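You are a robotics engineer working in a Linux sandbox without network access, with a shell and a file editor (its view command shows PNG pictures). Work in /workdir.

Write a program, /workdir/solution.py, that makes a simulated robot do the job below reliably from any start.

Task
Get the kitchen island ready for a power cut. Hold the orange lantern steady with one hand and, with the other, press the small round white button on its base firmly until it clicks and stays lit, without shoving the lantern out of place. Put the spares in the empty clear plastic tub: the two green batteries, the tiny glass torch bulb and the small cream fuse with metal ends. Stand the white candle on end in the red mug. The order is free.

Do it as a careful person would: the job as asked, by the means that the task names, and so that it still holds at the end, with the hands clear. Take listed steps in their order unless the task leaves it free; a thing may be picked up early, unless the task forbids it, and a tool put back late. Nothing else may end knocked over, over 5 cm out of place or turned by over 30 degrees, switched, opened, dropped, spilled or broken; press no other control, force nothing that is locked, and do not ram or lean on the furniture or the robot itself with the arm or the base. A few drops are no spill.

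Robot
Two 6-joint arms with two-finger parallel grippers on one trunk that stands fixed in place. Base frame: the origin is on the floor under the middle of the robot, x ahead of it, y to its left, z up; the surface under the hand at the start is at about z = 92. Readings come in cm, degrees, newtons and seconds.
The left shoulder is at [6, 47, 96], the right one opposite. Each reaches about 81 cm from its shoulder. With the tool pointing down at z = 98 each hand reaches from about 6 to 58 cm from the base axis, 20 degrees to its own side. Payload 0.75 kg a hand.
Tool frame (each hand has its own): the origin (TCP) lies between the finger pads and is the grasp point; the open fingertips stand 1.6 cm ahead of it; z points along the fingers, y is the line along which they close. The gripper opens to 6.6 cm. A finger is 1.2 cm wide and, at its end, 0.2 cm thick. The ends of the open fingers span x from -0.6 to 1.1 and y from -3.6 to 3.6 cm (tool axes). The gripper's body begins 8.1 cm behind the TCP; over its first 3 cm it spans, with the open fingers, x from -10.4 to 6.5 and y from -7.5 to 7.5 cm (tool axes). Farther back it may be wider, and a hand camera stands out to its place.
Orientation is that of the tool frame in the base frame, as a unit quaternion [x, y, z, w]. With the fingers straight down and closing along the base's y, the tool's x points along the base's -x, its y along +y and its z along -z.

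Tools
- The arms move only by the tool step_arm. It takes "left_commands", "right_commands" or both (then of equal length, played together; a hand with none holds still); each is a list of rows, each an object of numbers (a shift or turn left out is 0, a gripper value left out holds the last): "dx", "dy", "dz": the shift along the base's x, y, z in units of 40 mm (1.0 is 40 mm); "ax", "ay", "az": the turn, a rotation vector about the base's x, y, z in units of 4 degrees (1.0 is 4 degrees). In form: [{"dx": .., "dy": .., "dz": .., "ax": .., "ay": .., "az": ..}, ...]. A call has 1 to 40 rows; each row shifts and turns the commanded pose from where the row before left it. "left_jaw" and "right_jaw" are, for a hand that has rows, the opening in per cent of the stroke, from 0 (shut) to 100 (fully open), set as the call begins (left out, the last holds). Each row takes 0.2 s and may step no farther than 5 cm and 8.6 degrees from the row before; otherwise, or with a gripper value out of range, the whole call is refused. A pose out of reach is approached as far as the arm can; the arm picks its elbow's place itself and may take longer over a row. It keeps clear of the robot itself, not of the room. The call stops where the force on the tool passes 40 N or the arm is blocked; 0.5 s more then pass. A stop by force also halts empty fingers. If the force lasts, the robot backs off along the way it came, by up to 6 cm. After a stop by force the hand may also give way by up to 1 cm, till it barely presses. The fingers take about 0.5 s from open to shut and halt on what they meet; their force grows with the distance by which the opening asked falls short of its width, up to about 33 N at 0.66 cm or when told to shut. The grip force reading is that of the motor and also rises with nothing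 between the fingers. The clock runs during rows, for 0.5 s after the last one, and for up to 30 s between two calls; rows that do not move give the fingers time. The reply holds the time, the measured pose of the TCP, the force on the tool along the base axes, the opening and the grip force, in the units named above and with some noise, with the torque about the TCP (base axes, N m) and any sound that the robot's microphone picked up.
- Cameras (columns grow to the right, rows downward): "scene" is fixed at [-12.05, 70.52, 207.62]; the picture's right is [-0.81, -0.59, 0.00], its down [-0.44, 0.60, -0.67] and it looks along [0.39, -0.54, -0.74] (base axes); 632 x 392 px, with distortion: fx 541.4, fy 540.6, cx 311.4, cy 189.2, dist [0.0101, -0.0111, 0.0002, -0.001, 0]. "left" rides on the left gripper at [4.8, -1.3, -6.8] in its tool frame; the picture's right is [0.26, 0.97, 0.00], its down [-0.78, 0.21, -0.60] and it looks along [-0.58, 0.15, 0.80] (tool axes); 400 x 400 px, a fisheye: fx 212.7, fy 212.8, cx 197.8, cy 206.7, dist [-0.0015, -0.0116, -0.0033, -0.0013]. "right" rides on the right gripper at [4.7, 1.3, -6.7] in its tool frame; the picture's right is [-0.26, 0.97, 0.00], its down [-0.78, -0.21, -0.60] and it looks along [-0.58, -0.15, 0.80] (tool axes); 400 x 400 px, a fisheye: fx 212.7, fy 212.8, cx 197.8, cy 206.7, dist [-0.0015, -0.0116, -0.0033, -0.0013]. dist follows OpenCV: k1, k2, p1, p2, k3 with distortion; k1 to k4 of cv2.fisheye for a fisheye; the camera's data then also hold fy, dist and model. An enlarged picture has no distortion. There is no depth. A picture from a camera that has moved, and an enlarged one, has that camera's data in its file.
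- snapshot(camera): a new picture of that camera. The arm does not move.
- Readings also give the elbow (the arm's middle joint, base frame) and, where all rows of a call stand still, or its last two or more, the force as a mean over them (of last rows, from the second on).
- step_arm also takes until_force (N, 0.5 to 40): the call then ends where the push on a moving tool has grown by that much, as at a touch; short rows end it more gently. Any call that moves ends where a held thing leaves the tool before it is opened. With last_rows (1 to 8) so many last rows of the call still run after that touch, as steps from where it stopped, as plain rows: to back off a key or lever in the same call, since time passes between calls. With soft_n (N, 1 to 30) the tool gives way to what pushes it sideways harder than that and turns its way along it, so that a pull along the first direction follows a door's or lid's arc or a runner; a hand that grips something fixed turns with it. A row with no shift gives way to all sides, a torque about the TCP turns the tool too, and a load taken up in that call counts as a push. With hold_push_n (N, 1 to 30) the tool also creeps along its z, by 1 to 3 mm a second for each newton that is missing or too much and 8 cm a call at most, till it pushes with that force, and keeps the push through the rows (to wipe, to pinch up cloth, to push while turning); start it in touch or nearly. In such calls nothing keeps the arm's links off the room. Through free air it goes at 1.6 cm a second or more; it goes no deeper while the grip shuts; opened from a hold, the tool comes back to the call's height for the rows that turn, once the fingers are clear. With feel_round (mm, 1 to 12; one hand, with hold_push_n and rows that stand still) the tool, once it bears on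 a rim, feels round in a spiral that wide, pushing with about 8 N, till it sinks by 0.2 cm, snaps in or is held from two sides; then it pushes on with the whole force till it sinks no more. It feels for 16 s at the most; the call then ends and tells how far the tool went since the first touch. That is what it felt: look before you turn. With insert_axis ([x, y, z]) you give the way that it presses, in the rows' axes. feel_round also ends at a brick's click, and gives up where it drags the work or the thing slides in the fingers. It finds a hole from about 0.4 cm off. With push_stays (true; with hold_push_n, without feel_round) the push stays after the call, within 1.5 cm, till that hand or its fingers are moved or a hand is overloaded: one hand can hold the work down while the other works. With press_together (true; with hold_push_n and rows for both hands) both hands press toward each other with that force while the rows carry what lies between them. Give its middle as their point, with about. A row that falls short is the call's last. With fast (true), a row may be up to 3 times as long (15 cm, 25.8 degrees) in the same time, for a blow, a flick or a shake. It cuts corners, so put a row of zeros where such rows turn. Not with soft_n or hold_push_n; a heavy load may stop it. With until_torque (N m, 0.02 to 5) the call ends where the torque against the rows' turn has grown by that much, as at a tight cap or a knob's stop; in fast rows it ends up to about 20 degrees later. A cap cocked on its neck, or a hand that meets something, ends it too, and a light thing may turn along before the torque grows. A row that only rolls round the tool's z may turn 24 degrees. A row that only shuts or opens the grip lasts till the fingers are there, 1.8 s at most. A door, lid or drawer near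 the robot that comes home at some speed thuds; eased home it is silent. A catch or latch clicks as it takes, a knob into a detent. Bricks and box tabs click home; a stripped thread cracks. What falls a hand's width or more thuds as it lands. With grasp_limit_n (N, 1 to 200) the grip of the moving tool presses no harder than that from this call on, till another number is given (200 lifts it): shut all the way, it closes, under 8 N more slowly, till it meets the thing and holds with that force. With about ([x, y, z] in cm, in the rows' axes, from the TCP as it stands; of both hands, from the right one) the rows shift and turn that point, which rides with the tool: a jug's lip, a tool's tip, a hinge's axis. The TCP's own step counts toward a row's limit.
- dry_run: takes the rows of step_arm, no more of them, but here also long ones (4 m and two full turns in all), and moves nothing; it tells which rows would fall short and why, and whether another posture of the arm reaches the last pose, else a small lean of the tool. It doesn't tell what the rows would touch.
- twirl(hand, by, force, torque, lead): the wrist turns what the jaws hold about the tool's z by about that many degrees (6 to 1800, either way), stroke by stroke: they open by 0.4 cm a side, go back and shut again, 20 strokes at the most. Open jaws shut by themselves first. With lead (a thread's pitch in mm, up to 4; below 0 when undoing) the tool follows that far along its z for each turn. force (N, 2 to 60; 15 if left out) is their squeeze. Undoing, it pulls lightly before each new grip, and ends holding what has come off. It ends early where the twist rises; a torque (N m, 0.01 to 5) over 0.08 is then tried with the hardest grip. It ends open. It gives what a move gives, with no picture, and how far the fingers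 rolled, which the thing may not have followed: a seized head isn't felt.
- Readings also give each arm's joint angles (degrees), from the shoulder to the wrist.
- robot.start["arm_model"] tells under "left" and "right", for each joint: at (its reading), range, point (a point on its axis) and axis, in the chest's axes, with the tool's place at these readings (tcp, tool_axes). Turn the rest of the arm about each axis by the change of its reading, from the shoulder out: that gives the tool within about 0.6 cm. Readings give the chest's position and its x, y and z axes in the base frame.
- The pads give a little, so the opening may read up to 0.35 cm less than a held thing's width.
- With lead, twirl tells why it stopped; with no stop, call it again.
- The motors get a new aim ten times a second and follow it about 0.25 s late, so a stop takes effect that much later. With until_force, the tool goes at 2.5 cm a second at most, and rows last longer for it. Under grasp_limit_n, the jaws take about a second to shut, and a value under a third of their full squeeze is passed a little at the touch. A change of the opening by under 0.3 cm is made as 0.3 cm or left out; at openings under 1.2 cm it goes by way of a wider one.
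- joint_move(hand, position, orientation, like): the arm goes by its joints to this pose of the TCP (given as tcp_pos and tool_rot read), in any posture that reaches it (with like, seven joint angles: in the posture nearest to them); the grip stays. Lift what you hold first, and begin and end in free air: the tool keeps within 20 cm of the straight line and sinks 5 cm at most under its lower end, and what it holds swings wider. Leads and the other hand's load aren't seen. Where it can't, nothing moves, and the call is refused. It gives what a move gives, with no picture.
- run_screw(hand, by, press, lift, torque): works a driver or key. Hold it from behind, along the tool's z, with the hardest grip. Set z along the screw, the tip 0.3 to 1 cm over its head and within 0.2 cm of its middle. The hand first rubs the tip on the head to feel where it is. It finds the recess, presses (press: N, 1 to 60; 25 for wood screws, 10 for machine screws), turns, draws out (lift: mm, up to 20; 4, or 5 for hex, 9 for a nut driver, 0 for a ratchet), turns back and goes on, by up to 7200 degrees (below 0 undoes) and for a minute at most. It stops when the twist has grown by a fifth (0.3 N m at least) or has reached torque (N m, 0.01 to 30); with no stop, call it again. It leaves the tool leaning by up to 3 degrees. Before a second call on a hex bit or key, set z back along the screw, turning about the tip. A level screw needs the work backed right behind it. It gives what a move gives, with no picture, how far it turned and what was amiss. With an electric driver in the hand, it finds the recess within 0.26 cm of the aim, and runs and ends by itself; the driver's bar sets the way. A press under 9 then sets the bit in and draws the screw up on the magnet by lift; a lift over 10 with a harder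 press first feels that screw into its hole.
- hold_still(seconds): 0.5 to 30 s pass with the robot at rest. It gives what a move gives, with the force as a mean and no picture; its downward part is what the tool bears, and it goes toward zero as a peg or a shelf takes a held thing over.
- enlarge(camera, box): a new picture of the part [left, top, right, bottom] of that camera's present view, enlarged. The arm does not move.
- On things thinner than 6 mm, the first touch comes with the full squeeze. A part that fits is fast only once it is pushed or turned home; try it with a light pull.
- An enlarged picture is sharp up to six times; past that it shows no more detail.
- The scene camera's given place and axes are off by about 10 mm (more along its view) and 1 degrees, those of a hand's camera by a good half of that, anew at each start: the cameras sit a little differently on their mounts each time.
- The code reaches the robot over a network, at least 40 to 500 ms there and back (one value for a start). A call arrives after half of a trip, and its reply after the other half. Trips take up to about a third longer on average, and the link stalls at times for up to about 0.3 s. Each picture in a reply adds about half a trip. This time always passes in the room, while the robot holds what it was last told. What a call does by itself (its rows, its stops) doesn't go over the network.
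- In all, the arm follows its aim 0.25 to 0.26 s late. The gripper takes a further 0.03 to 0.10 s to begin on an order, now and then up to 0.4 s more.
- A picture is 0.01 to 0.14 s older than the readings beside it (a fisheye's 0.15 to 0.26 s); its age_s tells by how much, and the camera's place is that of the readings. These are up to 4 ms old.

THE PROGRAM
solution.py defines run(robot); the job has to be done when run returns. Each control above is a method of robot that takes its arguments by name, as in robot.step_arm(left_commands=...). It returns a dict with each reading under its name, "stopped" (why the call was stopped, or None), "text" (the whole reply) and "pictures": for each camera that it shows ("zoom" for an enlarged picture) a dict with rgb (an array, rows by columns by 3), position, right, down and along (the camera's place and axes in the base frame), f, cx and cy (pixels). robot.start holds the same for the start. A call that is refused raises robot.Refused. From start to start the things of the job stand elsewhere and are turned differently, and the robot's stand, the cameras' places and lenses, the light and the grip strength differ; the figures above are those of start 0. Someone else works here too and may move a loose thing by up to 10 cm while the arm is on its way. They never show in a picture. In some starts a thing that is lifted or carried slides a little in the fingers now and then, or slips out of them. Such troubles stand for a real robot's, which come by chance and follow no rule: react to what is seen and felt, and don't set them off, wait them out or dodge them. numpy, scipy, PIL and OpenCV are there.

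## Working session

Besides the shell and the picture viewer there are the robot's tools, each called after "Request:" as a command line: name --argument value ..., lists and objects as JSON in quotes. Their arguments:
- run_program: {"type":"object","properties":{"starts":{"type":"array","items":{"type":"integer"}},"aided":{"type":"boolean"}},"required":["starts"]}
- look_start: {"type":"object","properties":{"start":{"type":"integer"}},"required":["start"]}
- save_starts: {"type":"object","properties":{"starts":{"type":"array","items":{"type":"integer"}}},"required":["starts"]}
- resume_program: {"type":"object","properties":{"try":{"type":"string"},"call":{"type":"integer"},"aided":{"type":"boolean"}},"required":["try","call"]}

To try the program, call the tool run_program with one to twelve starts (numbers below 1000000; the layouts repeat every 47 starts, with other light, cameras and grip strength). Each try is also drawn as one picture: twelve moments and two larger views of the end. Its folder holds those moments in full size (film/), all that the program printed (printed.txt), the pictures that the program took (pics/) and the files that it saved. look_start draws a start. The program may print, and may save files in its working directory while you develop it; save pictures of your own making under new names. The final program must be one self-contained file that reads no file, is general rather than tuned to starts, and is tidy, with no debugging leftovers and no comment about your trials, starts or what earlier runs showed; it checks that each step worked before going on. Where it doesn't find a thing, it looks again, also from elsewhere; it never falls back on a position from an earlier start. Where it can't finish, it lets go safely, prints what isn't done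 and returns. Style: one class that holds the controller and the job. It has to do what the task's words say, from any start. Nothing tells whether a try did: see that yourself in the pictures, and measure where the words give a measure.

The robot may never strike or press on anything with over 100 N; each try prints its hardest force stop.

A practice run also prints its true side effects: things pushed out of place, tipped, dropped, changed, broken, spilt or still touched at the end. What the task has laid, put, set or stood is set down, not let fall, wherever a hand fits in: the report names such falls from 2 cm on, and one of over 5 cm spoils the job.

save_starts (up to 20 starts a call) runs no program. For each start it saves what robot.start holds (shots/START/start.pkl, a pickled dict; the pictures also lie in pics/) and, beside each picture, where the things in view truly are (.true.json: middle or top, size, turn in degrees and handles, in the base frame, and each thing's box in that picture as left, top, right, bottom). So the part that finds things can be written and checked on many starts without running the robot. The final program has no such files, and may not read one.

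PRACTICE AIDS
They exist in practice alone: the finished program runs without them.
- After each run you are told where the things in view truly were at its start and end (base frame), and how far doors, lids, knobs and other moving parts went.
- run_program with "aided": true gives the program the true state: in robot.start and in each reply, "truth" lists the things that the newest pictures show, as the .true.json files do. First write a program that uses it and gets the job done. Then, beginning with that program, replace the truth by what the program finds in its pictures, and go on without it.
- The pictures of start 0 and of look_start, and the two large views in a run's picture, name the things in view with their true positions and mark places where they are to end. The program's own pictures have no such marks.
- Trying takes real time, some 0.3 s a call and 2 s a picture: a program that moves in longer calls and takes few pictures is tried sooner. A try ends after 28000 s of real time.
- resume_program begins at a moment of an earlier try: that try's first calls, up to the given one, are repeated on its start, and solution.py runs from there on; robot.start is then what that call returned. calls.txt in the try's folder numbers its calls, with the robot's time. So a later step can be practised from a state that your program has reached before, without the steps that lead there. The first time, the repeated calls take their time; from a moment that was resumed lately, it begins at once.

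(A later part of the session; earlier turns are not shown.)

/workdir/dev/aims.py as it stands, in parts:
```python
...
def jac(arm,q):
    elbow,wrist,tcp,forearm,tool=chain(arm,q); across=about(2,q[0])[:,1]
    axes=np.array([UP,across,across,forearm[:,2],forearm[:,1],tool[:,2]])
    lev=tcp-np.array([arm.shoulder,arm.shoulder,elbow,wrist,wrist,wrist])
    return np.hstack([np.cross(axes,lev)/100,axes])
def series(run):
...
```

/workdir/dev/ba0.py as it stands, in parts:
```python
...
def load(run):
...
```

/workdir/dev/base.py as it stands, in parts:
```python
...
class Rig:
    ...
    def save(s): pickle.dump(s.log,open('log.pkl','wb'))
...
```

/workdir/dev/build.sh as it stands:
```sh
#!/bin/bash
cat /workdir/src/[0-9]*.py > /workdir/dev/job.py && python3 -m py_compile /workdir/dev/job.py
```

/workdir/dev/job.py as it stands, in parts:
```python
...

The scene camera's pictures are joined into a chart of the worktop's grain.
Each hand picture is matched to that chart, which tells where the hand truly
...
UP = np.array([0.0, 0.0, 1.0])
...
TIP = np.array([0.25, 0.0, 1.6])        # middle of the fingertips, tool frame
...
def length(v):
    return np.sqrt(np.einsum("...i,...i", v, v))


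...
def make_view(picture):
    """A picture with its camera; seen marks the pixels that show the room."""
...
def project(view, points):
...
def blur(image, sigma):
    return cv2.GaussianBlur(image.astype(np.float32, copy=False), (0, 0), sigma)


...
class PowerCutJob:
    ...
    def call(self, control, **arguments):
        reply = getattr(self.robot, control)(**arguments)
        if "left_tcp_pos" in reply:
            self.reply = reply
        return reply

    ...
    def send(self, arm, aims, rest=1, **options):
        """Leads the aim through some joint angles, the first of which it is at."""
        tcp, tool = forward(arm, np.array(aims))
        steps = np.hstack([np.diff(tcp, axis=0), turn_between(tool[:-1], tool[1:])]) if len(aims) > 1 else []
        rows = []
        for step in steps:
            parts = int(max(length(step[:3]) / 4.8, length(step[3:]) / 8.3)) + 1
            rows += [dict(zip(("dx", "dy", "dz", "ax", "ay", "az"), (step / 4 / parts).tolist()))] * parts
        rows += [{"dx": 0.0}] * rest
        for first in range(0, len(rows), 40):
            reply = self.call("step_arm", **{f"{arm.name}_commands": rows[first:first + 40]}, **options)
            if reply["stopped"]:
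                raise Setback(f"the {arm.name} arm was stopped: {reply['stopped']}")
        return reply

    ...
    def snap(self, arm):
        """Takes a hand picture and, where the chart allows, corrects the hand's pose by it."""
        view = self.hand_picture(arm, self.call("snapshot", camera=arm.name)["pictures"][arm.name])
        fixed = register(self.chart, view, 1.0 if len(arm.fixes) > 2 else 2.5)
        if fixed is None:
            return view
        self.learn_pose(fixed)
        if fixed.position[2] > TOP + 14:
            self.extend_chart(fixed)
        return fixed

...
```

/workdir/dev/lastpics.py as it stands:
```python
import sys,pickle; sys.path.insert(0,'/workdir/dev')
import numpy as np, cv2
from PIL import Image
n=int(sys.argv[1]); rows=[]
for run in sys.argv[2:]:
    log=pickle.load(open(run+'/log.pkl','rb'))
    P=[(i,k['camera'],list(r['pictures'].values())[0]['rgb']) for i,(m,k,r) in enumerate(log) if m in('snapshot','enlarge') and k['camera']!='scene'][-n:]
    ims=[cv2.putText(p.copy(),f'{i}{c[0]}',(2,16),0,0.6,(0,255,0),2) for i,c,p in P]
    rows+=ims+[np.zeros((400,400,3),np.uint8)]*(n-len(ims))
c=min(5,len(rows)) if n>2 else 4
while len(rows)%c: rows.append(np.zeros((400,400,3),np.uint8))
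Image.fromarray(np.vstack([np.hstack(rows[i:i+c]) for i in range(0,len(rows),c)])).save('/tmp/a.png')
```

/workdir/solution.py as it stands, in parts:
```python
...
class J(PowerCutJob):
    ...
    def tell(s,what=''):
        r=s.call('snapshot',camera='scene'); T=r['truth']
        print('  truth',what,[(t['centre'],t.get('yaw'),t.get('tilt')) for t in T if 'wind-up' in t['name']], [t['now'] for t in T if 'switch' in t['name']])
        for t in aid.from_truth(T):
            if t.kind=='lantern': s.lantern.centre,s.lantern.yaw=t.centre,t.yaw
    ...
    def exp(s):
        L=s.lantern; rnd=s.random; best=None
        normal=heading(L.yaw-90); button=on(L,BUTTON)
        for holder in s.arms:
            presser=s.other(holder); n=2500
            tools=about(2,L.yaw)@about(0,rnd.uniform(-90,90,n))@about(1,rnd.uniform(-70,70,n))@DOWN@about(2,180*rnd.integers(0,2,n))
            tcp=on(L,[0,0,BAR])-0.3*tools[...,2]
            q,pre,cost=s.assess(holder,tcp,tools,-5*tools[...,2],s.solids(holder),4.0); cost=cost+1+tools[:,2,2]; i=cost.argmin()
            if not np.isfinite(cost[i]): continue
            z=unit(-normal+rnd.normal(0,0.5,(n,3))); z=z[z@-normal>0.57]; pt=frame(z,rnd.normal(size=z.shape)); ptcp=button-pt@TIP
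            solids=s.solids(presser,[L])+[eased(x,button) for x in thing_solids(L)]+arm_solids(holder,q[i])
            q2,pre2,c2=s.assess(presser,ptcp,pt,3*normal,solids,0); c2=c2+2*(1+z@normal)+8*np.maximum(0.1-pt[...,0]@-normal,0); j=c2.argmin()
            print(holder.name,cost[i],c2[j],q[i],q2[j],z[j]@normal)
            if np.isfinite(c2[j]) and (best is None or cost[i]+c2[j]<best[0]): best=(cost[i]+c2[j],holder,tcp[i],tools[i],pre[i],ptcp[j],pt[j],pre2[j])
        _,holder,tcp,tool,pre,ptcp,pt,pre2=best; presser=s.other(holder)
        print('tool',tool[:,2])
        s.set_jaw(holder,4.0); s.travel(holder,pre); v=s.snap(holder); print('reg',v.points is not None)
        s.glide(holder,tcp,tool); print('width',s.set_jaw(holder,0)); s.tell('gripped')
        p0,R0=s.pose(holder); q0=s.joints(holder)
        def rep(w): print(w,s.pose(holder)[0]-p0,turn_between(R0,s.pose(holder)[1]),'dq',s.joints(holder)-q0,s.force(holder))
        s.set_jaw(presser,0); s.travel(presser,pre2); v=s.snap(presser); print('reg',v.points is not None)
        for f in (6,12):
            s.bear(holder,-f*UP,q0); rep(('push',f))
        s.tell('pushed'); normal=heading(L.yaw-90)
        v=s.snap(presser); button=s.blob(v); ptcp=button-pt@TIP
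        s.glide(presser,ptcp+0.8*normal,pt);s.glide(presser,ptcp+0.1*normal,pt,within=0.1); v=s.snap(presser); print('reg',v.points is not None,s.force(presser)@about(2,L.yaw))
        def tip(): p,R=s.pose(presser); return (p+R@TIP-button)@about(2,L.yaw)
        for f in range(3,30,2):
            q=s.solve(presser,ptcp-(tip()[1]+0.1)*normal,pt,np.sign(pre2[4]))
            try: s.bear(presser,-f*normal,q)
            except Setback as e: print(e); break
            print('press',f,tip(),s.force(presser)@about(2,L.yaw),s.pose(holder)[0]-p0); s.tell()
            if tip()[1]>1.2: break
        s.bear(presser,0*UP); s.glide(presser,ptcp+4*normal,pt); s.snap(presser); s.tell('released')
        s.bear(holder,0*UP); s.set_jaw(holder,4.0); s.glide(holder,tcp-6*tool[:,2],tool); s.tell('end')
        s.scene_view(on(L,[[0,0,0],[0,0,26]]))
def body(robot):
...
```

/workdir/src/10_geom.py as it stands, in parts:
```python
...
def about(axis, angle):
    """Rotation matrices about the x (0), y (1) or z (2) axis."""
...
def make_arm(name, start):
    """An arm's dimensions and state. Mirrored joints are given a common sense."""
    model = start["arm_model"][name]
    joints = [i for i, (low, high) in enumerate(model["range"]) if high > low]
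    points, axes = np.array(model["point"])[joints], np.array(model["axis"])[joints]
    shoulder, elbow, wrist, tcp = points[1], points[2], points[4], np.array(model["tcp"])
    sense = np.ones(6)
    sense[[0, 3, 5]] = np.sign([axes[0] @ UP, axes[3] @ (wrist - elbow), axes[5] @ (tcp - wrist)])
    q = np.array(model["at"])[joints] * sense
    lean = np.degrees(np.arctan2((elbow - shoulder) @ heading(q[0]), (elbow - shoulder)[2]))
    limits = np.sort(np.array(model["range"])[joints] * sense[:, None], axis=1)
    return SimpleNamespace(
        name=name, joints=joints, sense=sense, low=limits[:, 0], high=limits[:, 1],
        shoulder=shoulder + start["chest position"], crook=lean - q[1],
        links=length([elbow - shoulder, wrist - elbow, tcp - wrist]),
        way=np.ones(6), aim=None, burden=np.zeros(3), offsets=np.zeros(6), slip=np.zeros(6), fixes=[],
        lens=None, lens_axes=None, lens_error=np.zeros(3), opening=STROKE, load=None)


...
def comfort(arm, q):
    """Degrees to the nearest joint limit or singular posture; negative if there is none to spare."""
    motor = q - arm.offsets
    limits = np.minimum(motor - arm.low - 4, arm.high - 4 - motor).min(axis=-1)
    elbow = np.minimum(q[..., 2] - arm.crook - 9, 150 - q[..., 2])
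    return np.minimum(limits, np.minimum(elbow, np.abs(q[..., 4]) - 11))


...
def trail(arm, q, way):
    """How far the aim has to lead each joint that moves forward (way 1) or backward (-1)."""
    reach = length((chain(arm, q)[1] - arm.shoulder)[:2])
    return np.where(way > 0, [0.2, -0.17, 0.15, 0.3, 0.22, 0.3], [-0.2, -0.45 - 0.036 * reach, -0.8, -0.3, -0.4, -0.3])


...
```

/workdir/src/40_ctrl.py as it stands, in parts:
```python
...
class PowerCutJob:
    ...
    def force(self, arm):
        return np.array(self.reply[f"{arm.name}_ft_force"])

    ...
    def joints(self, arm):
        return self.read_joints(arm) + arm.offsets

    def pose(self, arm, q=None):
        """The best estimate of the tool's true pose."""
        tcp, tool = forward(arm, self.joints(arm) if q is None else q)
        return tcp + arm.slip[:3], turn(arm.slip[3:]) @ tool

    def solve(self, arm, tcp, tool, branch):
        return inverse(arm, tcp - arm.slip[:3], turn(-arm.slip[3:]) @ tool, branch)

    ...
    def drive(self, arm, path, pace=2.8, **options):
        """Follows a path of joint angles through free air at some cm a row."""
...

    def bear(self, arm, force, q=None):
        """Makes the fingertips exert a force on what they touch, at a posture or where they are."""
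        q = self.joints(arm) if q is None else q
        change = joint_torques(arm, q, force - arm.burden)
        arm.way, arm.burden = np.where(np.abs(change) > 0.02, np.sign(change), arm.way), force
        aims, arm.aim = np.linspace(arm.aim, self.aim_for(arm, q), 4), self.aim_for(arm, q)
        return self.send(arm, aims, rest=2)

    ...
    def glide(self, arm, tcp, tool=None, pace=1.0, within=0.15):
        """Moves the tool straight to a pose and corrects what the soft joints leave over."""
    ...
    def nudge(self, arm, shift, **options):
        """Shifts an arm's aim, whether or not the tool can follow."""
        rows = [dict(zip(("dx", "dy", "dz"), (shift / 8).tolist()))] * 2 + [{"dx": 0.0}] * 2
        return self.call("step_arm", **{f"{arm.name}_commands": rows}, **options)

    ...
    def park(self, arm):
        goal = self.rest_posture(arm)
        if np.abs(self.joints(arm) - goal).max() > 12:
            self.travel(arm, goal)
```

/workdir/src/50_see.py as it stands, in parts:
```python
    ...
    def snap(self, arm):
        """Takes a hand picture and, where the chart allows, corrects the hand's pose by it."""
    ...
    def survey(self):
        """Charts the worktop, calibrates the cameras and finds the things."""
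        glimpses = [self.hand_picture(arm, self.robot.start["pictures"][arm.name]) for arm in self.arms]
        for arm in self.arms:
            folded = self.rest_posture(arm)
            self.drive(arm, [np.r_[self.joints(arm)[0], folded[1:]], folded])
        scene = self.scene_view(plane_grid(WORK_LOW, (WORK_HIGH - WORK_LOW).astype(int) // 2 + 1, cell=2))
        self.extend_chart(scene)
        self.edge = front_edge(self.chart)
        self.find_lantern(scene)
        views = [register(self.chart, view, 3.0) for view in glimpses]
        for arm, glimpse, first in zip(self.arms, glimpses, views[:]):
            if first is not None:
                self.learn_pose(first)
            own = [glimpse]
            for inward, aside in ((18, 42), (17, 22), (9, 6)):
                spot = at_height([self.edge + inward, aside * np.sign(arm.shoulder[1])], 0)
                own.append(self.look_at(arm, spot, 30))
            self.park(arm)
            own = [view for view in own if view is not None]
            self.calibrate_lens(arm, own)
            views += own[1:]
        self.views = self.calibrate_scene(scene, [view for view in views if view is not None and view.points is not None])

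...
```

```bash
cd /workdir && cat runs/012_start{5,18}/log.txt | cut -c1-180;  python3 dev/lastpics.py 4 runs/012_start5 runs/012_start18
```

```text
scene [-1.08  1.37 -0.32 -0.04  0.02  0.27] edge 32.6
left 0.8217313843388943 0.6529001505899517 [-40.31  24.92  41.32  -5.52  69.92  68.28] [ 70.18  47.07  53.57 -63.77  59.15 -29.7 ] -0.834089887201618
right 1.2410466333637247 0.482488457509853 [ 51.84  36.72  34.68  -5.87  41.45 127.27] [-60.62  16.14 108.37  88.68  39.23   5.73] -0.8879483636089881
tool [ 0.47 -0.52 -0.72]
reg False
width 0.97
  truth gripped [([50.4, 7.0, 105.5], -100.0, 1)] [-0.0]
reg True
('push', 6) [-0.18  0.11 -0.06] [ 0.81  0.6  -0.2 ] dq [-0.05  0.46 -1.16  0.13  1.69  0.06] [-17.8  16.1  -0.6]
   STOPPED 36 stopped in row 4 (left hand): the force on the tool passed its limit at 40 N (the readings are from after the stop); the commanded pose is now the measured one
Traceback (most recent call last):
  File "/workdir/dev/harness.py", line 34, in main
    try: body(rec)
         ~~~~^^^^^
  File "solution.py", line 59, in body
    j.exp()
    ~~~~~^^
  File "solution.py", line 40, in exp
    s.bear(holder,-f*UP,q0); rep(('push',f))
    ~~~~~~^^^^^^^^^^^^^^^^^
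  File "/workdir/dev/job.py", line 671, in bear
    return self.send(arm, aims, rest=2)
           ~~~~~~~~~^^^^^^^^^^^^^^^^^^^
  File "/workdir/dev/job.py", line 642, in send
    raise Setback(f"the {arm.name} arm was stopped: {reply['stopped']}")
job.Setback: the left arm was stopped: stopped in row 4 (left hand): the force on the tool passed its limit at 40 N (the readings are from after the stop); the commanded pose is no
real time 194 cpu 8
scene [-0.22 -1.42 -1.09 -0.28  0.92 -0.3 ] edge 32.480000000000004
right 0.7749601330240241 0.777775284394304 [ 32.6   23.    42.63  -3.73  74.17 -45.32] [ -60.84   54.53   38.   -143.53  -36.05   -2.47] -0.824401611510698
tool [ 0.58  0.29 -0.76]
reg True
width 0.97
  truth gripped [([55.2, -17.1, 105.4], -110.0, 0)] [-0.0]
reg True
('push', 6) [ 0.03  0.02 -0.03] [ 0.03 -0.07  0.1 ] dq [-0.02 -0.03  0.15  0.06 -0.21 -0.1 ] [18.1 11.8 29.4]
('push', 12) [-0.05 -0.02 -0.04] [0.11 0.26 0.  ] dq [-0.07 -0.04  0.07  0.23  0.13  0.03] [-17.5 -12.6   1.8]
  truth pushed [([55.2, -17.1, 105.4], -111.0, 0)] [-0.0]
blob [ 0.6  -0.42] 3.9225
   SOUND 41 heard click
reg True [22.07 18.97 -2.1 ]
press 3 [0.03 0.08 0.37] [ -6.48 -12.13  -6.4 ] [-0.01  0.01 -0.05]
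  truth  [([55.2, -17.1, 105.4], -110.0, 0)] [0.4]
press 5 [0.17 0.19 1.12] [ -5.23 -11.06  -5.  ] [-0.    0.01 -0.06]
  truth  [([55.2, -17.1, 105.4], -110.0, 0)] [0.4]
press 7 [0.1  0.36 1.42] [14.19  7.51 -0.2 ] [ 0.01  0.01 -0.07]
  truth  [([55.2, -17.1, 105.4], -110.0, 0)] [0.4]
press 9 [0.04 0.51 1.75] [ -5.77 -13.38  -2.8 ] [ 0.24 -0.2  -0.47]
  truth  [([55.2, -17.1, 105.4], -111.0, 0)] [-0.0]
press 11 [0.28 0.54 2.88] [-18.73 -28.51  -2.4 ] [ 0.25 -0.2  -0.48]
  truth  [([55.2, -17.1, 105.4], -111.0, 0)] [-0.0]
press 13 [0.3  0.58 3.1 ] [ -2.52 -14.36   1.  ] [ 0.26 -0.2  -0.48]
  truth  [([55.2, -17.1, 105.4], -111.0, 0)] [-0.0]
press 15 [0.4  0.61 3.33] [ -3.82 -15.18   3.3 ] [ 0.28 -0.21 -0.49]
  truth  [([55.2, -17.1, 105.4], -111.0, 0)] [-0.0]
press 17 [0.45 0.63 3.35] [-16.53 -30.34  -2.4 ] [ 0.28 -0.21 -0.49]
  truth  [([55.2, -17.1, 105.4], -111.0, 0)] [-0.0]
press 19 [0.47 0.63 3.36] [ 4.58 -9.7   3.6 ] [ 0.29 -0.21 -0.49]
  truth  [([55.2, -17.1, 105.4], -111.0, 0)] [-0.0]
press 21 [0.48 0.65 3.41] [-15.75 -29.29  -1.  ] [ 0.31 -0.2  -0.51]
  truth  [([55.2, -17.1, 105.4], -111.0, 0)] [-0.0]
press 23 [0.5  0.65 3.49] [ -4.49 -20.68   2.3 ] [ 0.31 -0.2  -0.51]
  truth  [([55.2, -17.1, 105.4], -111.0, 0)] [-0.0]
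press 25 [0.57 0.66 3.64] [ -4.05 -19.87   1.4 ] [ 0.32 -0.21 -0.51]
  truth  [([55.2, -17.1, 105.4], -111.0, 0)] [-0.0]
press 27 [0.61 0.68 3.74] [ -1.58 -18.49   2.8 ] [ 0.32 -0.21 -0.52]
  truth  [([55.2, -17.1, 105.4], -111.0, 0)] [-0.0]
   STOPPED 70 stopped in row 5 (left hand): the force on the tool passed its limit at 40 N (the readings are from after the stop); the commanded pose is now the measured one
the left arm was stopped: stopped in row 5 (left hand): the force on the tool passed its limit at 40 N (the readings are from after the stop); the commanded pose is now the measure
  truth released [([55.3, -17.2, 105.4], -111.0, 0)] [-0.0]
   STOPPED 76 stopped in row 3 (right hand): the force on the tool passed its limit at 40 N (the readings are from after the stop); the commanded pose is now the measured one
Traceback (most recent call last):
  File "/workdir/dev/harness.py", line 34, in main
    try: body(rec)
         ~~~~^^^^^
  File "solution.py", line 59, in body
    j.exp()
    ~~~~~^^
  File "solution.py", line 52, in exp
    s.bear(holder,0*UP); s.set_jaw(holder,4.0); s.glide(holder,tcp-6*tool[:,2],tool); s.tell('end')
    ~~~~~~^^^^^^^^^^^^^
  File "/workdir/dev/job.py", line 671, in bear
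    return self.send(arm, aims, rest=2)
           ~~~~~~~~~^^^^^^^^^^^^^^^^^^^
  File "/workdir/dev/job.py", line 642, in send
    raise Setback(f"the {arm.name} arm was stopped: {reply['stopped']}")
job.Setback: the right arm was stopped: stopped in row 3 (right hand): the force on the tool passed its limit at 40 N (the readings are from after the stop); the commanded pose is 
real time 346 cpu 9
```

View /tmp/a.png

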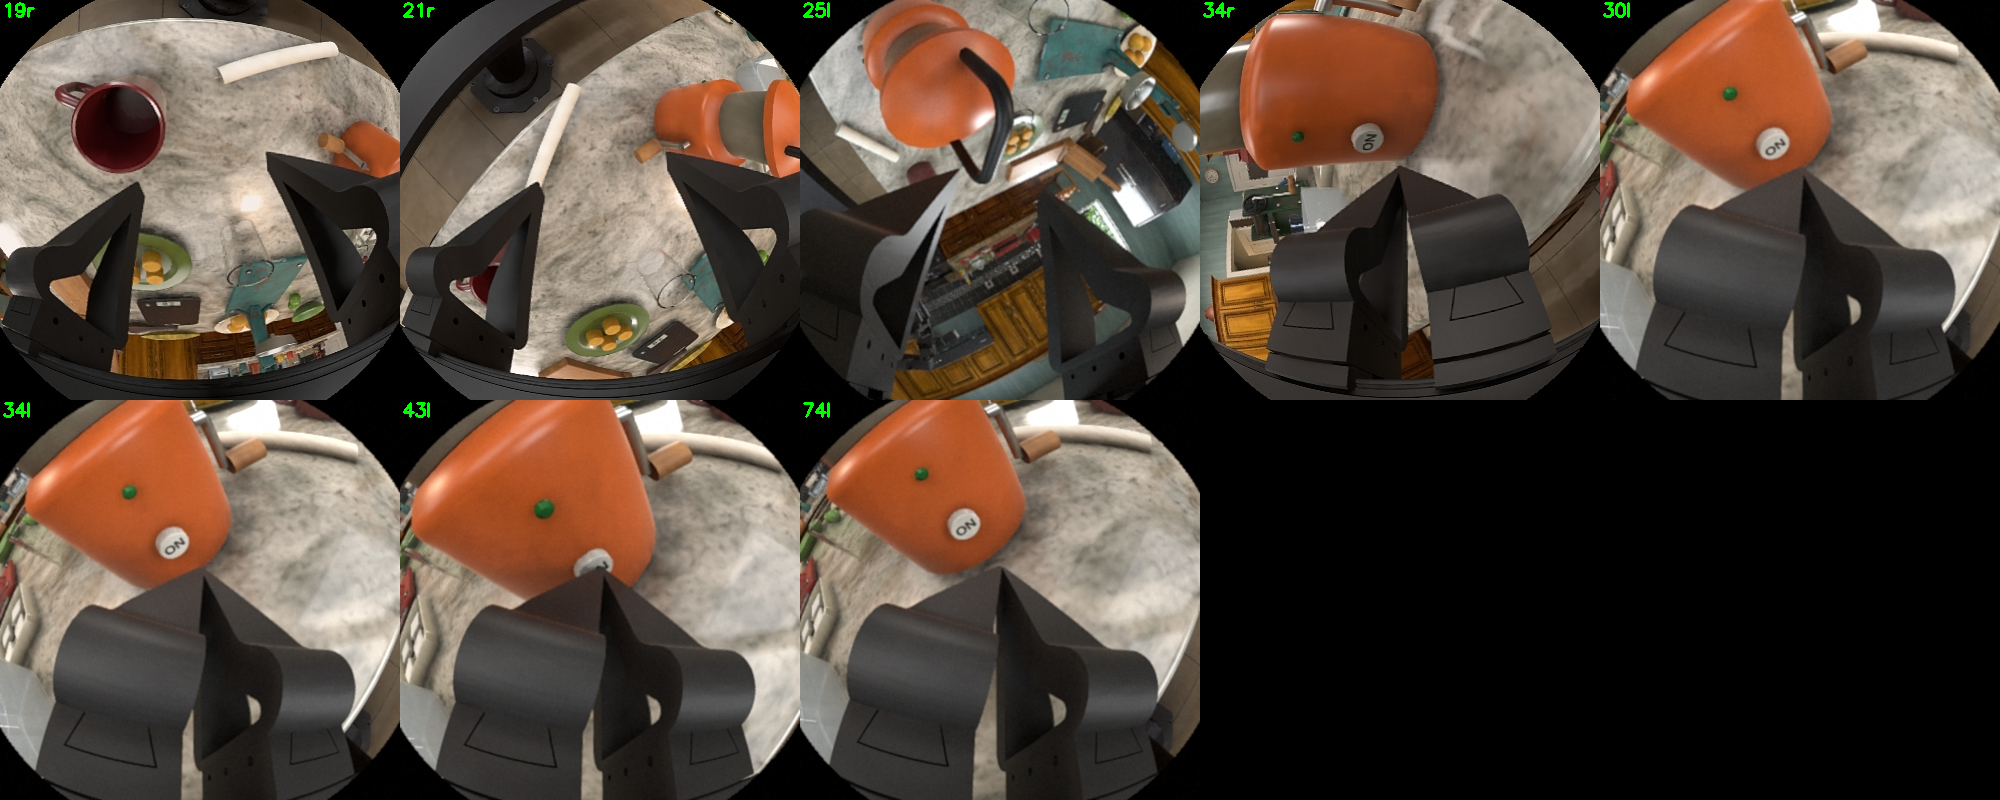

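```bash
cd /workdir && cat > /tmp/o.py <<'EOF'
import sys,pickle; sys.path.insert(0,'/workdir/dev')
from job import *
from PIL import Image
log=pickle.load(open('runs/012_start18/log.pkl','rb'))
P=[(i,k['camera'],make_view(list(r['pictures'].values())[0])) for i,(n,k,r) in enumerate(log) if n in('snapshot',) and i>22]
out=[]
for i,cam,v in P:
    if cam!='scene' or i not in (27,28,33,45,47,49,51,53,75): continue
    c=np.array([55.2,-17,104.]); u,w=project(v,c); s=length(c-v.position)/v.focal[0]*11
    out.append(cv2.putText(cv2.warpAffine(np.clip(v.rgb,0,255).astype(np.uint8),np.array([[s,0,110-s*u],[0,s,200-s*w]]),(220,400),flags=cv2.INTER_CUBIC),str(i),(2,16),0,0.6,(0,255,0),2))
Image.fromarray(np.hstack(out)).save('/tmp/a.png')
for i,(n,k,r) in enumerate(log):
    if 34<i<46 and n=='step_arm': print(i,len(k.get('left_commands',[])),r['left_tcp_pos'],r['left_ft_force'],r.get('heard'))
EOF
python3 /tmp/o.py
```

```text
35 5 [46.82, -14.35, 96.72] [-13.5, 29.1, -0.7] None
36 2 [46.4, -14.79, 97.03] [-12.7, 29.3, 0.6] None
37 2 [46.46, -14.64, 96.53] [13.6, -32.4, -2.9] None
38 2 [46.75, -14.52, 97.31] [0.1, 1.4, -7.3] None
39 3 [46.96, -15.0, 97.0] [-16.5, 32.5, -1.2] None
40 2 [47.03, -14.98, 97.0] [-13.6, 24.8, -0.4] None
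41 2 [47.18, -14.95, 97.06] [-13.4, 23.5, -0.7] click
42 2 [47.21, -14.87, 97.0] [9.8, -27.4, -2.1] None
44 5 [47.31, -14.98, 97.3] [-9.0, 10.4, -6.4] None
```

View /tmp/a.png

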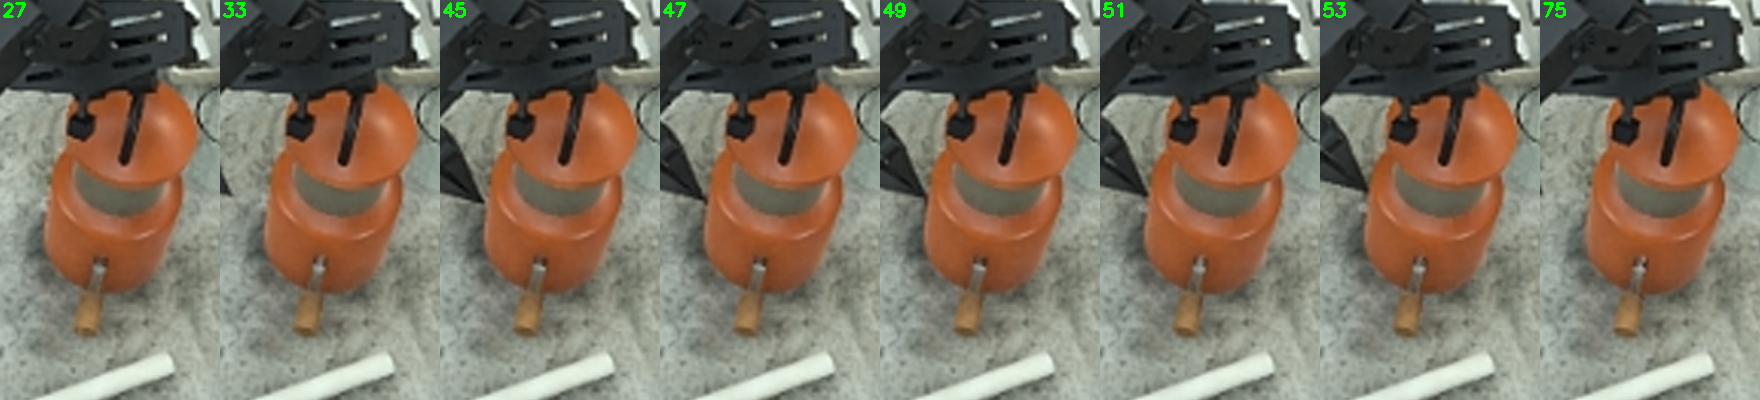

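```bash
cd /workdir && cat > /tmp/o.py <<'EOF'
import sys,pickle; sys.path.insert(0,'/workdir/dev')
from job import *
from PIL import Image
out=[]
for run,ids in (('012_start18',(30,34,43,74)),('009_start1',(51,53,64))):
    log=pickle.load(open(f'runs/{run}/log.pkl','rb'))
    for i in ids:
        im=log[i][2]['pictures']['left']['rgb']; f=im.astype(float)
        g=(f[...,1]>1.4*f[...,0])&(f[...,1]>1.3*f[...,2])&(f[...,1]>40); o=(f[...,0]>1.8*f[...,1])&(f[...,1]>1.5*f[...,2])&(f[...,0]>100)
        near=blur(o,10)>0.5; g&=near; w=near&(f.min(2)>130)&(np.ptp(f,axis=2)<25)&(blur(o,14)>0.45)
        print(run,i,'led',np.median(f[g],0),'button',np.percentile(f[w],70,axis=0) if w.any() else None,'orange',np.median(f[o],0))
        r,c=np.argwhere(g).mean(0).astype(int); out.append(cv2.resize(im[max(r-30,0):r+90,c-30:c+90],(280,280),interpolation=cv2.INTER_CUBIC))
Image.fromarray(np.hstack(out)).save('/tmp/a.png')
EOF
python3 /tmp/o.py; grep -il "lit\b" runs/012_start18/* 2>/dev/null; ls runs/012_start18 runs/012_start18/film
```

```text
012_start18 30 led [39. 89. 37.] button [199.  189.8 177. ] orange [180.  85.  41.]
012_start18 34 led [44. 94. 42.] button [214.9 208.  195.3] orange [187.  89.  43.]
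012_start18 43 led [36. 82. 35.] button [189.8 176.2 167.2] orange [176.  83.  40.]
012_start18 74 led [35. 82. 36.] button [198.  190.  179.6] orange [170.  80.  38.]
009_start1 51 led [36. 75. 36.] button [168.3 165.  156. ] orange [149.  72.  33.]
009_start1 53 led [34. 78. 36.] button None orange [149.  73.  33.]
009_start1 64 led [28.5 69.5 29. ] button [156.2 145.2 134.6] orange [135.  64.  29.]
runs/012_start18/log.pkl
runs/012_start18:
calls.txt
film
film.png
log.pkl
log.txt
pics
printed.txt
solution.py
survey.pkl

runs/012_start18/film:
00_0s.png
01_18s.png
02_37s.png
03_52s.png
04_67s.png
05_81s.png
06_86s.png
07_93s.png
08_97s.png
09_104s.png
10_108s.png
11_120s.png
```

View /tmp/a.png

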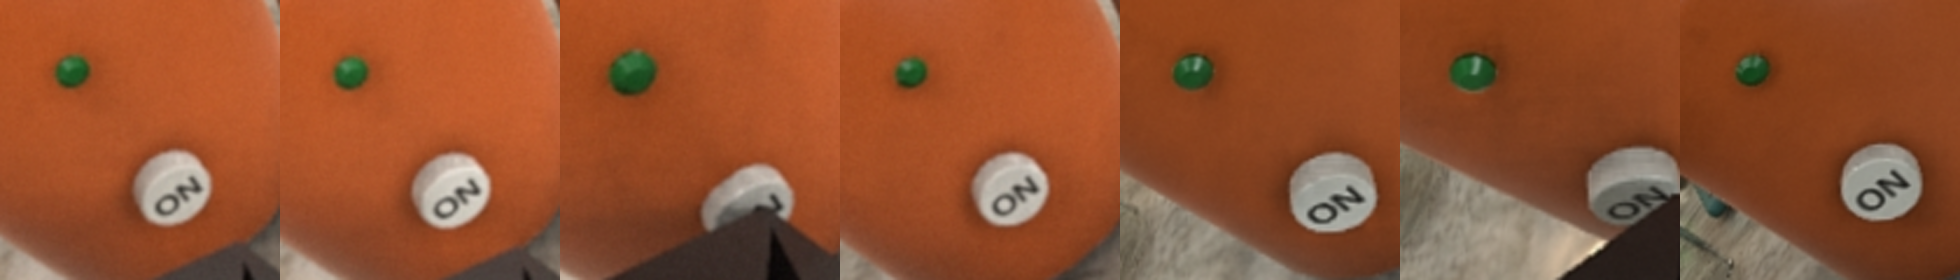

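```bash
cd /workdir && cat > /tmp/t.py <<'EOF'
import sys,glob; sys.path.insert(0,'/workdir/dev')
from aims import *
import matplotlib; matplotlib.use('Agg'); import matplotlib.pyplot as plt
EOF
python3 /tmp/t.py 2>&1 | tail -1; cat > /tmp/t.py <<'EOF'
import sys,glob; sys.path.insert(0,'/workdir/dev')
from aims import *
S=series('runs/012_start18')
last=None
for i,q,e,t,w in S['left']:
    if i<50: print(i,'q',np.round(q),'dq',q-last if last is not None else '','e',e)
    last=q
S=series('runs/011_start20')
last=None
for i,q,e,t,w in S['left']:
    if i<45: print(i,'q',np.round(q),'dq',q-last if last is not None else '','e',e)
    last=q
EOF
python3 /tmp/t.py
```

```text
ModuleNotFoundError: No module named 'matplotlib'
1 q [ -1. -35.  95.   0.  99.  -1.] dq  e [ 0.16 -0.6   0.35 -0.29 -0.17  0.26]
9 q [-8.  3. 69. -5. 97. -9.] dq [ -7.45  38.15 -25.29  -5.78  -2.66  -8.04] e [ 0.03  0.45 -1.12 -0.4   0.21 -0.01]
11 q [-22.  11.  68. -13.  88. -33.] dq [-14.24   7.92  -1.04  -7.86  -9.17 -23.83] e [ 0.03  0.46 -0.79 -0.83 -0.05  0.18]
13 q [-39.  12.  64. -15.  87. -40.] dq [-16.74   1.47  -4.94  -1.76  -0.81  -7.  ] e [ 0.28 -0.65  0.33 -0.88 -0.47  0.56]
15 q [ -6. -35.  97.   5.  98.  -4.] dq [ 33.24 -47.82  33.45  19.89  11.29  35.56] e [ 0.8  -0.63  0.49 -0.23  0.17  0.54]
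28 q [ -6. -36.  97.   5.  98.  -4.] dq [ 0.34 -0.34  0.47 -0.01  0.11  0.22] e [ 0.46 -0.29  0.02 -0.23  0.06  0.32]
29 q [ -64.   48.   50. -132.  -33.  -14.] dq [ -58.73   84.21  -47.68 -136.75 -131.15   -9.48] e [ 0.16 -0.62  0.81  1.73  1.52 -1.27]
35 q [ -62.   54.   42. -137.  -34.   -6.] dq [ 2.04  5.17 -8.23 -5.35 -1.16  7.71] e [ 0.18 -0.85  0.96  2.29  1.82 -2.29]
36 q [ -63.   54.   41. -135.  -34.   -8.] dq [-0.68  0.29 -0.62  1.72 -0.23 -2.15] e [ 0.07 -1.09  1.31  2.13  2.05 -1.98]
37 q [ -63.   54.   42. -136.  -34.   -7.] dq [ 0.29 -0.13  0.82 -0.94  0.56  1.12] e [ 0.48 -3.49  1.69  1.46  2.37 -1.33]
38 q [ -63.   54.   41. -136.  -34.   -7.] dq [ 0.14 -0.16 -0.87  0.02 -0.64 -0.09] e [ 0.33 -3.45  1.19  2.12  2.1  -1.97]
39 q [ -62.   55.   38. -138.  -35.   -4.] dq [ 0.12  1.94 -3.22 -2.1  -0.58  2.66] e [ 0.51 -1.08  1.13  1.38  1.95 -1.27]
40 q [ -62.   56.   38. -139.  -35.   -4.] dq [ 0.07  0.06 -0.12 -0.13  0.    0.16] e [ 0.63 -0.94  0.87  1.46  1.63 -1.39]
41 q [ -62.   56.   37. -139.  -36.   -4.] dq [ 0.03  0.41 -0.9  -0.08 -0.62  0.11] e [ 0.7  -1.2   1.48  2.25  1.9  -2.25]
42 q [ -62.   56.   37. -138.  -36.   -4.] dq [ 0.01 -0.12  0.34  0.41  0.04 -0.49] e [ 0.78 -3.62  2.51  1.97  2.71 -1.93]
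44 q [ -62.   56.   37. -139.  -35.   -4.] dq [ 0.14 -0.01 -0.25 -0.22  0.56  0.34] e [ 0.97 -3.38  1.5   2.01  2.55 -1.82]
46 q [ -62.   56.   36. -139.  -35.   -4.] dq [ 0.03 -0.01 -0.99 -0.5  -0.07  0.58] e [ 1.18 -2.93  1.59  2.13  2.42 -1.81]
48 q [ -62.   56.   36. -138.  -35.   -5.] dq [ 0.09 -0.1   0.03  0.72  0.46 -1.03] e [ 1.29 -2.48  0.86  1.16  1.82 -0.34]
1 q [  1. -35.  94.  -1. 100.   1.] dq  e [-1.39 -0.52  0.79  1.16 -0.5  -1.12]
9 q [  1.  -3.  73.  -9.  91. -15.] dq [  0.48  32.01 -21.01  -8.48  -8.57 -15.67] e [-0.7   0.72 -0.94  0.25 -0.1  -0.56]
11 q [-16.  22.  58. -18.  86. -93.] dq [-17.2   25.57 -15.64  -8.25  -5.89 -78.  ] e [-0.02  0.49 -1.06 -1.11 -0.21 -0.05]
13 q [ -35.   25.   45.  -14.   91. -109.] dq [-19.34   2.46 -12.6    3.95   5.69 -15.87] e [ 0.26  0.31 -0.89 -0.93  0.27  0.68]
15 q [  0. -32.  93.   2. 101.  -0.] dq [ 35.14 -56.98  47.42  15.75   9.39 108.39] e [-0.79 -0.84  1.22  0.89 -0.34 -0.56]
23 q [  0. -33.  93.   2. 101.  -0.] dq [ 0.21 -0.31  0.53 -0.05  0.11  0.07] e [-0.99 -0.53  0.69  0.94 -0.46 -0.63]
24 q [-39.  21.  53.  -4.  47.  89.] dq [-39.48  53.24 -40.18  -6.36 -53.45  88.84] e [-0.5  -0.85  1.17  0.8  -2.66 -0.42]
26 q [-40.  30.  43.  -3.  48.  88.] dq [-0.67  8.94 -9.77  1.02  0.32 -0.68] e [-0.52 -0.66  1.    1.81 -2.3  -1.77]
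27 q [-40.  30.  43.  -3.  48.  87.] dq [-0.09  0.37 -0.59  0.53  0.22 -0.94] e [-0.48 -0.65  1.    1.69 -2.57 -1.58]
28 q [-40.  30.  42.  -2.  48.  87.] dq [-0.05  0.29 -0.6   0.4  -0.05  0.02] e [-0.43 -0.94  1.59  1.29 -2.53 -1.6 ]
30 q [-40.  30.  42.  -2.  47.  87.] dq [-0.17 -0.02  0.13  0.72 -0.33 -0.4 ] e [-0.32 -3.2   0.8   1.01 -3.34 -1.21]
31 q [-40.  30.  42.  -2.  47.  87.] dq [-0.   -0.09 -0.04 -0.01 -0.16  0.06] e [-0.31 -3.63  0.71  1.02 -3.6  -1.28]
32 q [-40.  30.  41.  -2.  47.  86.] dq [-0.01  0.11 -0.61 -0.    0.15 -0.26] e [-0.31 -4.25  1.19  1.02 -4.17 -1.02]
34 q [-40.  31.  41.  -2.  48.  87.] dq [-0.03  0.38 -0.03 -0.17  0.38  0.19] e [-0.26 -1.02  2.48  1.16 -2.6  -1.18]
39 q [-40.  30.  42.  -2.  48.  87.] dq [ 0.03 -0.08  0.15 -0.14 -0.03  0.25] e [-0.29  0.36  2.65  1.31 -1.5  -1.42]
40 q [-40.  30.  42.  -2.  48.  87.] dq [-0.05 -0.03 -0.03  0.24  0.1  -0.11] e [-0.24  1.69  3.    1.07 -0.53 -1.3 ]
41 q [-40.  30.  42.  -2.  48.  87.] dq [ 0.02 -0.06  0.12 -0.02 -0.06  0.03] e [-0.25  3.04  3.2   1.1   0.59 -1.33]
42 q [-40.  30.  41.  -2.  48.  87.] dq [ 0.03  0.02 -0.3  -0.1   0.6   0.15] e [-0.28  4.31  3.82  1.21  1.06 -1.48]
```

```bash
cd /workdir && cat > /tmp/t.py <<'EOF'
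import sys,glob,itertools; sys.path.insert(0,'/workdir/dev')
from aims import *
D=[]
for run in sorted(glob.glob('runs/00[89]_*')+glob.glob('runs/01[12]_*')):
    log=pickle.load(open(run+'/log.pkl','rb')); st=log[0][2]
    S=series(run)
    for name in S:
        arm=make_arm(name,st); last=None
        for i,q,e,t,w in S[name]:
            if last is not None and np.abs(q-last)[:5].min()>1.0 and np.abs(q-last).max()<70: D.append((run,jac(arm,q),np.sign(q-last),w,q))
            last=q
print(len(D))
def pred(p,J,s):
    return -np.linalg.solve(J.T@J+np.diag([p[6]**2]*3+[p[7]**2]*3),J.T@(p[:6]*s))
r=least_squares(lambda p:np.concatenate([(pred(p,J,s)-w)*[1,1,1,20,20,20] for _,J,s,w,q in D]),[1,3,3,.3,.3,.1,.02,2],loss='soft_l1',f_scale=2)
print(r.x,np.sqrt(np.mean(r.fun**2)))
for run,J,s,w,q in D[::3]: print(run[-7:],np.round(q),w[:3],pred(r.x,J,s)[:3])
EOF
python3 /tmp/t.py
```

```text
37
[-0.05  0.58  8.52  0.86  3.2   0.46 -0.22  2.29] 4.071592153918188
_start2 [-2. -7. 82. -2. 94. -2.] [-13.2   1.4 -10.6] [-14.13   1.5  -10.19]
_start1 [-21.  14.  52. -13. 101. -30.] [-16.6   7.5 -13.9] [-4.07  1.92 -8.06]
_start1 [ 28.  19.  60.  53.  48. -38.] [-13.7  -8.3  -5.5] [-11.89  -8.99  -8.66]
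start10 [ 21.  17.  58.  10.  88. 136.] [-16.   -8.1  -9.7] [-13.6   -6.62  -7.47]
start25 [  1. -35.  97.   3.  97.   3.] [ 8.7  0.8 11.7] [ 1.65  0.77 13.41]
start25 [ 57.  11.  62. -31.  69.  20.] [12.7 17.1 10.3] [ 8.86 10.8   8.71]
start15 [  2. -32.  93.   2.  99.   4.] [ 8.  -1.3  8.9] [10.49 -0.76 14.4 ]
start15 [ -1. -29.  89.   1. 100.   0.] [ 8.5 -1.  11.1] [10.64  1.06 14.36]
start20 [37. 18. 56. 12. 88.  3.] [-1.3 -1.7  2.5] [-11.73  -9.26  -7.28]
start28 [-36.  11.  59. -20. 100. -25.] [-14.7  10.6 -13.9] [-3.91  3.17 -8.45]
start28 [ -1. -35.  96.   1. 100.   0.] [8.8 1.9 9.6] [10.26  1.08 14.73]
start18 [ -6. -35.  97.   5.  98.  -4.] [ 8.8 -2.7 10.7] [10.04 -2.19 14.5 ]
_start5 [ -2.   7.  65.  -6. 102.  -1.] [-16.6   1.  -13.5] [-5.63  0.76 -9.18]
```

```bash
cd /workdir && python3 - <<'EOF'
p='/workdir/src/10_geom.py'; s=open(p).read()
s=s.replace("q[..., 2] - arm.crook - 9, 150","q[..., 2] - arm.crook - 27, 150")
s=s.replace("    return np.where(way > 0, [0.2, -0.17, 0.15, 0.3, 0.22, 0.3], [-0.2, -0.45 - 0.036 * reach, -0.8, -0.3, -0.4, -0.3])",
"    return way * arm.friction * [0.2, 0.14 + 0.018 * reach, 0.45, 0.3, 0.3, 0.3] - [0, 0.3 + 0.018 * reach, 0.3, 0, 0.1, 0]")
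s=s.replace("way=np.ones(6), aim=None","way=np.ones(6), friction=np.full(6, 0.8), aim=None")
open(p,'w').write(s)
p='/workdir/src/40_ctrl.py'; s=open(p).read()
s=s.replace('''    def bear(''','''    def calibrate_friction(self, arm):
        """Rocks all joints a little and sets the leads by the motion that is lost on turning back."""
        middle, lost = self.joints(arm), []
        for way in (1, -1, 1):
            goal = middle + way * np.array([1.2, -1.8, 2.0, 2.0, 2.0, 2.0])
            self.drive(arm, [goal], pace=0.7)
            lost.append((goal - self.joints(arm)) / (trail(arm, middle, arm.way) - trail(arm, middle, -arm.way)))
        arm.friction = np.clip(0.9 * arm.friction * (1 + np.mean(lost[1:], axis=0)), 0.2, 1.6)

    def bear(''')
open(p,'w').write(s)
p='/workdir/src/50_see.py'; s=open(p).read()
s=s.replace('''            self.park(arm)
            own =''','''            self.calibrate_friction(arm)
            self.park(arm)
            own =''')
open(p,'w').write(s)
p='solution.py'; s=open(p).read()
s=s.replace("cost=cost+1+tools[:,2,2];","cost=cost+4*np.exp(-(q[:,2]-40)/15)+2*np.abs(tools[:,2,1]);")
s=s.replace("8*np.maximum(0.1-pt[...,0]@-normal,0)","8*np.maximum(0.1-pt[...,0]@-normal,0)+4*np.exp(-(q2[:,2]-40)/15)")
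s=s.replace("for f in (6,12)","for f in (6,12,17)")
a=s.index("        s.glide(presser,ptcp+0.8"); b=s.index("        s.bear(presser,0*UP);")
s=s[:a]+'''        def tip(): p,R=s.pose(presser); return (p+R@TIP-button)@about(2,L.yaw)
        s.glide(presser,ptcp+1.0*normal,pt); print('friction',holder.friction,presser.friction,tip())
        for k in range(26):
            t=tip(); r=s.nudge(presser,about(2,L.yaw)@[-0.6*t[0],0.25,-0.6*t[2]])
            print('press',k,tip(),s.force(presser)@about(2,L.yaw),s.pose(holder)[0]-p0)
            if tip()[1]>0 and k%2: s.tell()
            if tip()[1]>1.6 or r['stopped']: break
        s.snap(presser)
        s.nudge(presser,3*normal)
'''+s[b:].replace("s.bear(presser,0*UP); ","")
s=s.replace("s.bear(holder,0*UP);","s.bear(holder,0*UP,q0);")
open(p,'w').write(s)
EOF
dev/build.sh
```

```text
(no output)
```

Request:
run_program --starts '[0,11]' --aided true

```text
start 0: the program ran to its end; ended at 9 s after 8 calls; force stops 0; side effects: none; picture: runs/013_start0/film.png
truly, at the start (base frame, cm): wind-up lantern middle [50.4, -5.7, 105.4], turned 166.0 degrees; lantern switch middle [52.0, 0.5, 96.5], slid to -0.0 (shut 0.0, open 0.4); torch battery middle [40.3, 36.5, 95.0], turned -170.0 degrees; food tub middle [48.6, 16.7, 95.5], turned -78.0 degrees; torch battery middle [50.4, 39.7, 95.0], turned 106.0 degrees; torch bulb middle [44.0, 27.0, 92.6], turned -65.0 degrees; cartridge fuse middle [33.8, 26.2, 92.7], turned 15.0 degrees; household candle middle [34.2, -14.4, 93.0], turned -152.0 degrees; red mug middle [41.3, -32.7, 96.5], turned -53.0 degrees; lantern crank middle [41.8, -3.5, 95.5], turned to 0.0 degrees (shut 0.0, open 360.0); island gadget cupboard right drawer middle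 [46.8, -51.7, 76.8], slid to 0.0 (shut 0.0, open 30.0); coconut piece middle [63.7, 19.3, 93.1], turned 96.0 degrees; juice glass middle [63.0, 5.0, 96.8], turned 90.0 degrees; coconut piece middle [63.7, 24.7, 93.1], turned 105.0 degrees; fried plantain piece middle [67.6, -38.4, 93.9], turned 90.0 degrees
truly, at the end (base frame, cm): wind-up lantern middle [50.4, -5.7, 105.4], turned 166.0 degrees; lantern switch middle [52.0, 0.5, 96.5], slid to -0.0 (shut 0.0, open 0.4); torch battery middle [40.3, 36.5, 95.0], turned -170.0 degrees; food tub middle [48.6, 16.7, 95.5], turned -78.0 degrees; torch battery middle [50.4, 39.7, 95.0], turned 106.0 degrees; torch bulb middle [44.0, 27.0, 92.6], turned -65.0 degrees; cartridge fuse middle [33.8, 26.2, 92.7], turned 15.0 degrees; household candle middle [34.2, -14.4, 93.0], turned -152.0 degrees; red mug middle [41.3, -32.7, 96.5], turned -53.0 degrees
truly, parts that move: lantern switch slides from 0 (shut) to 4 (open) mm: -0 at the start, -0 to -0 on the way, -0 at the end; lantern crank turns from 0 (shut) to 360 (open) degrees: 0 at the start, 0 to 0 on the way, 0 at the end; island gadget cupboard right drawer slides from 0 (shut) to 300 (open) mm: 0 at the start, 0 to 0 on the way, 0 at the end
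          ~~~~~~~~~~~~^^^^^^^^^^^^^^^
  File "/workdir/dev/job.py", line 929, in look_at
    self.travel(arm, posture)
    ~~~~~~~~~~~^^^^^^^^^^^^^^
  File "/workdir/dev/job.py", line 770, in travel
    raise Setback(f"the {arm.name} arm has no clear way")
job.Setback: the left arm has no clear way

start 11: the program ran to its end; ended at 121 s after 94 calls; force stops 0; side effects: none; picture: runs/013_start11/film.png
truly, at the start (base frame, cm): wind-up lantern middle [55.1, -4.6, 105.4], turned -174.0 degrees; lantern switch middle [54.4, 1.7, 96.5], slid to -0.0 (shut 0.0, open 0.4); torch battery middle [39.6, 40.2, 95.0], turned 127.0 degrees; food tub middle [57.6, 27.0, 95.5], turned -3.0 degrees; torch battery middle [48.9, 49.4, 95.0], turned -168.0 degrees; torch bulb middle [47.4, 8.7, 92.6], turned -69.0 degrees; cartridge fuse middle [46.5, 27.9, 92.7], turned 27.0 degrees; household candle middle [40.2, -9.3, 93.0], turned -12.0 degrees; red mug middle [54.4, -29.3, 96.5], turned 108.0 degrees; lantern crank middle [46.3, -5.6, 95.5], turned to 0.0 degrees (shut 0.0, open 360.0); island gadget cupboard right drawer middle [51.8, -46.6, 76.8], slid to 0.0 (shut 0.0, open 30.0)
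truly, at the end (base frame, cm): wind-up lantern middle [55.7, -5.4, 105.4], turned 173.0 degrees; lantern switch middle [56.5, 0.9, 96.5], slid to -0.0 (shut 0.0, open 0.4); torch battery middle [39.6, 40.2, 95.0], turned 127.0 degrees; food tub middle [57.6, 27.0, 95.5], turned -3.0 degrees; torch battery middle [48.9, 49.4, 95.0], turned -168.0 degrees; torch bulb middle [47.4, 8.7, 92.6], turned -69.0 degrees; cartridge fuse middle [46.5, 27.9, 92.7], turned 27.0 degrees; household candle middle [40.2, -9.3, 93.0], turned -12.0 degrees; red mug middle [54.4, -29.3, 96.5], turned 108.0 degrees; lantern crank middle [46.9, -4.3, 95.5], turned to -0.1 degrees (shut 0.0, open 360.0); juice glass middle [68.0, 10.0, 96.8], turned 90.0 degrees; coconut piece middle [68.7, 24.3, 93.1], turned 96.0 degrees; juice glass middle [67.0, -13.0, 96.8], turned 90.0 degrees; coconut piece middle [73.3, 24.3, 93.1], turned 78.0 degrees; prep dish middle [71.0, 27.0, 93.2], turned 90.0 degrees; coconut piece middle [68.7, 29.7, 93.1], turned 105.0 degrees
truly, parts that move: lantern switch slides from 0 (shut) to 4 (open) mm: -0 at the start, -0 to 0.6 on the way, -0 at the end; lantern crank turns from 0 (shut) to 360 (open) degrees: 0 at the start, -0.1 to 0 on the way, -0.1 at the end; island gadget cupboard right drawer slides from 0 (shut) to 300 (open) mm: 0 at the start, 0 to 0 on the way, 0 at the end; island gadget cupboard left drawer slides from 0 (shut) to 300 (open) mm: 0 at the start, 0 to 0 on the way, 0 at the end
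```

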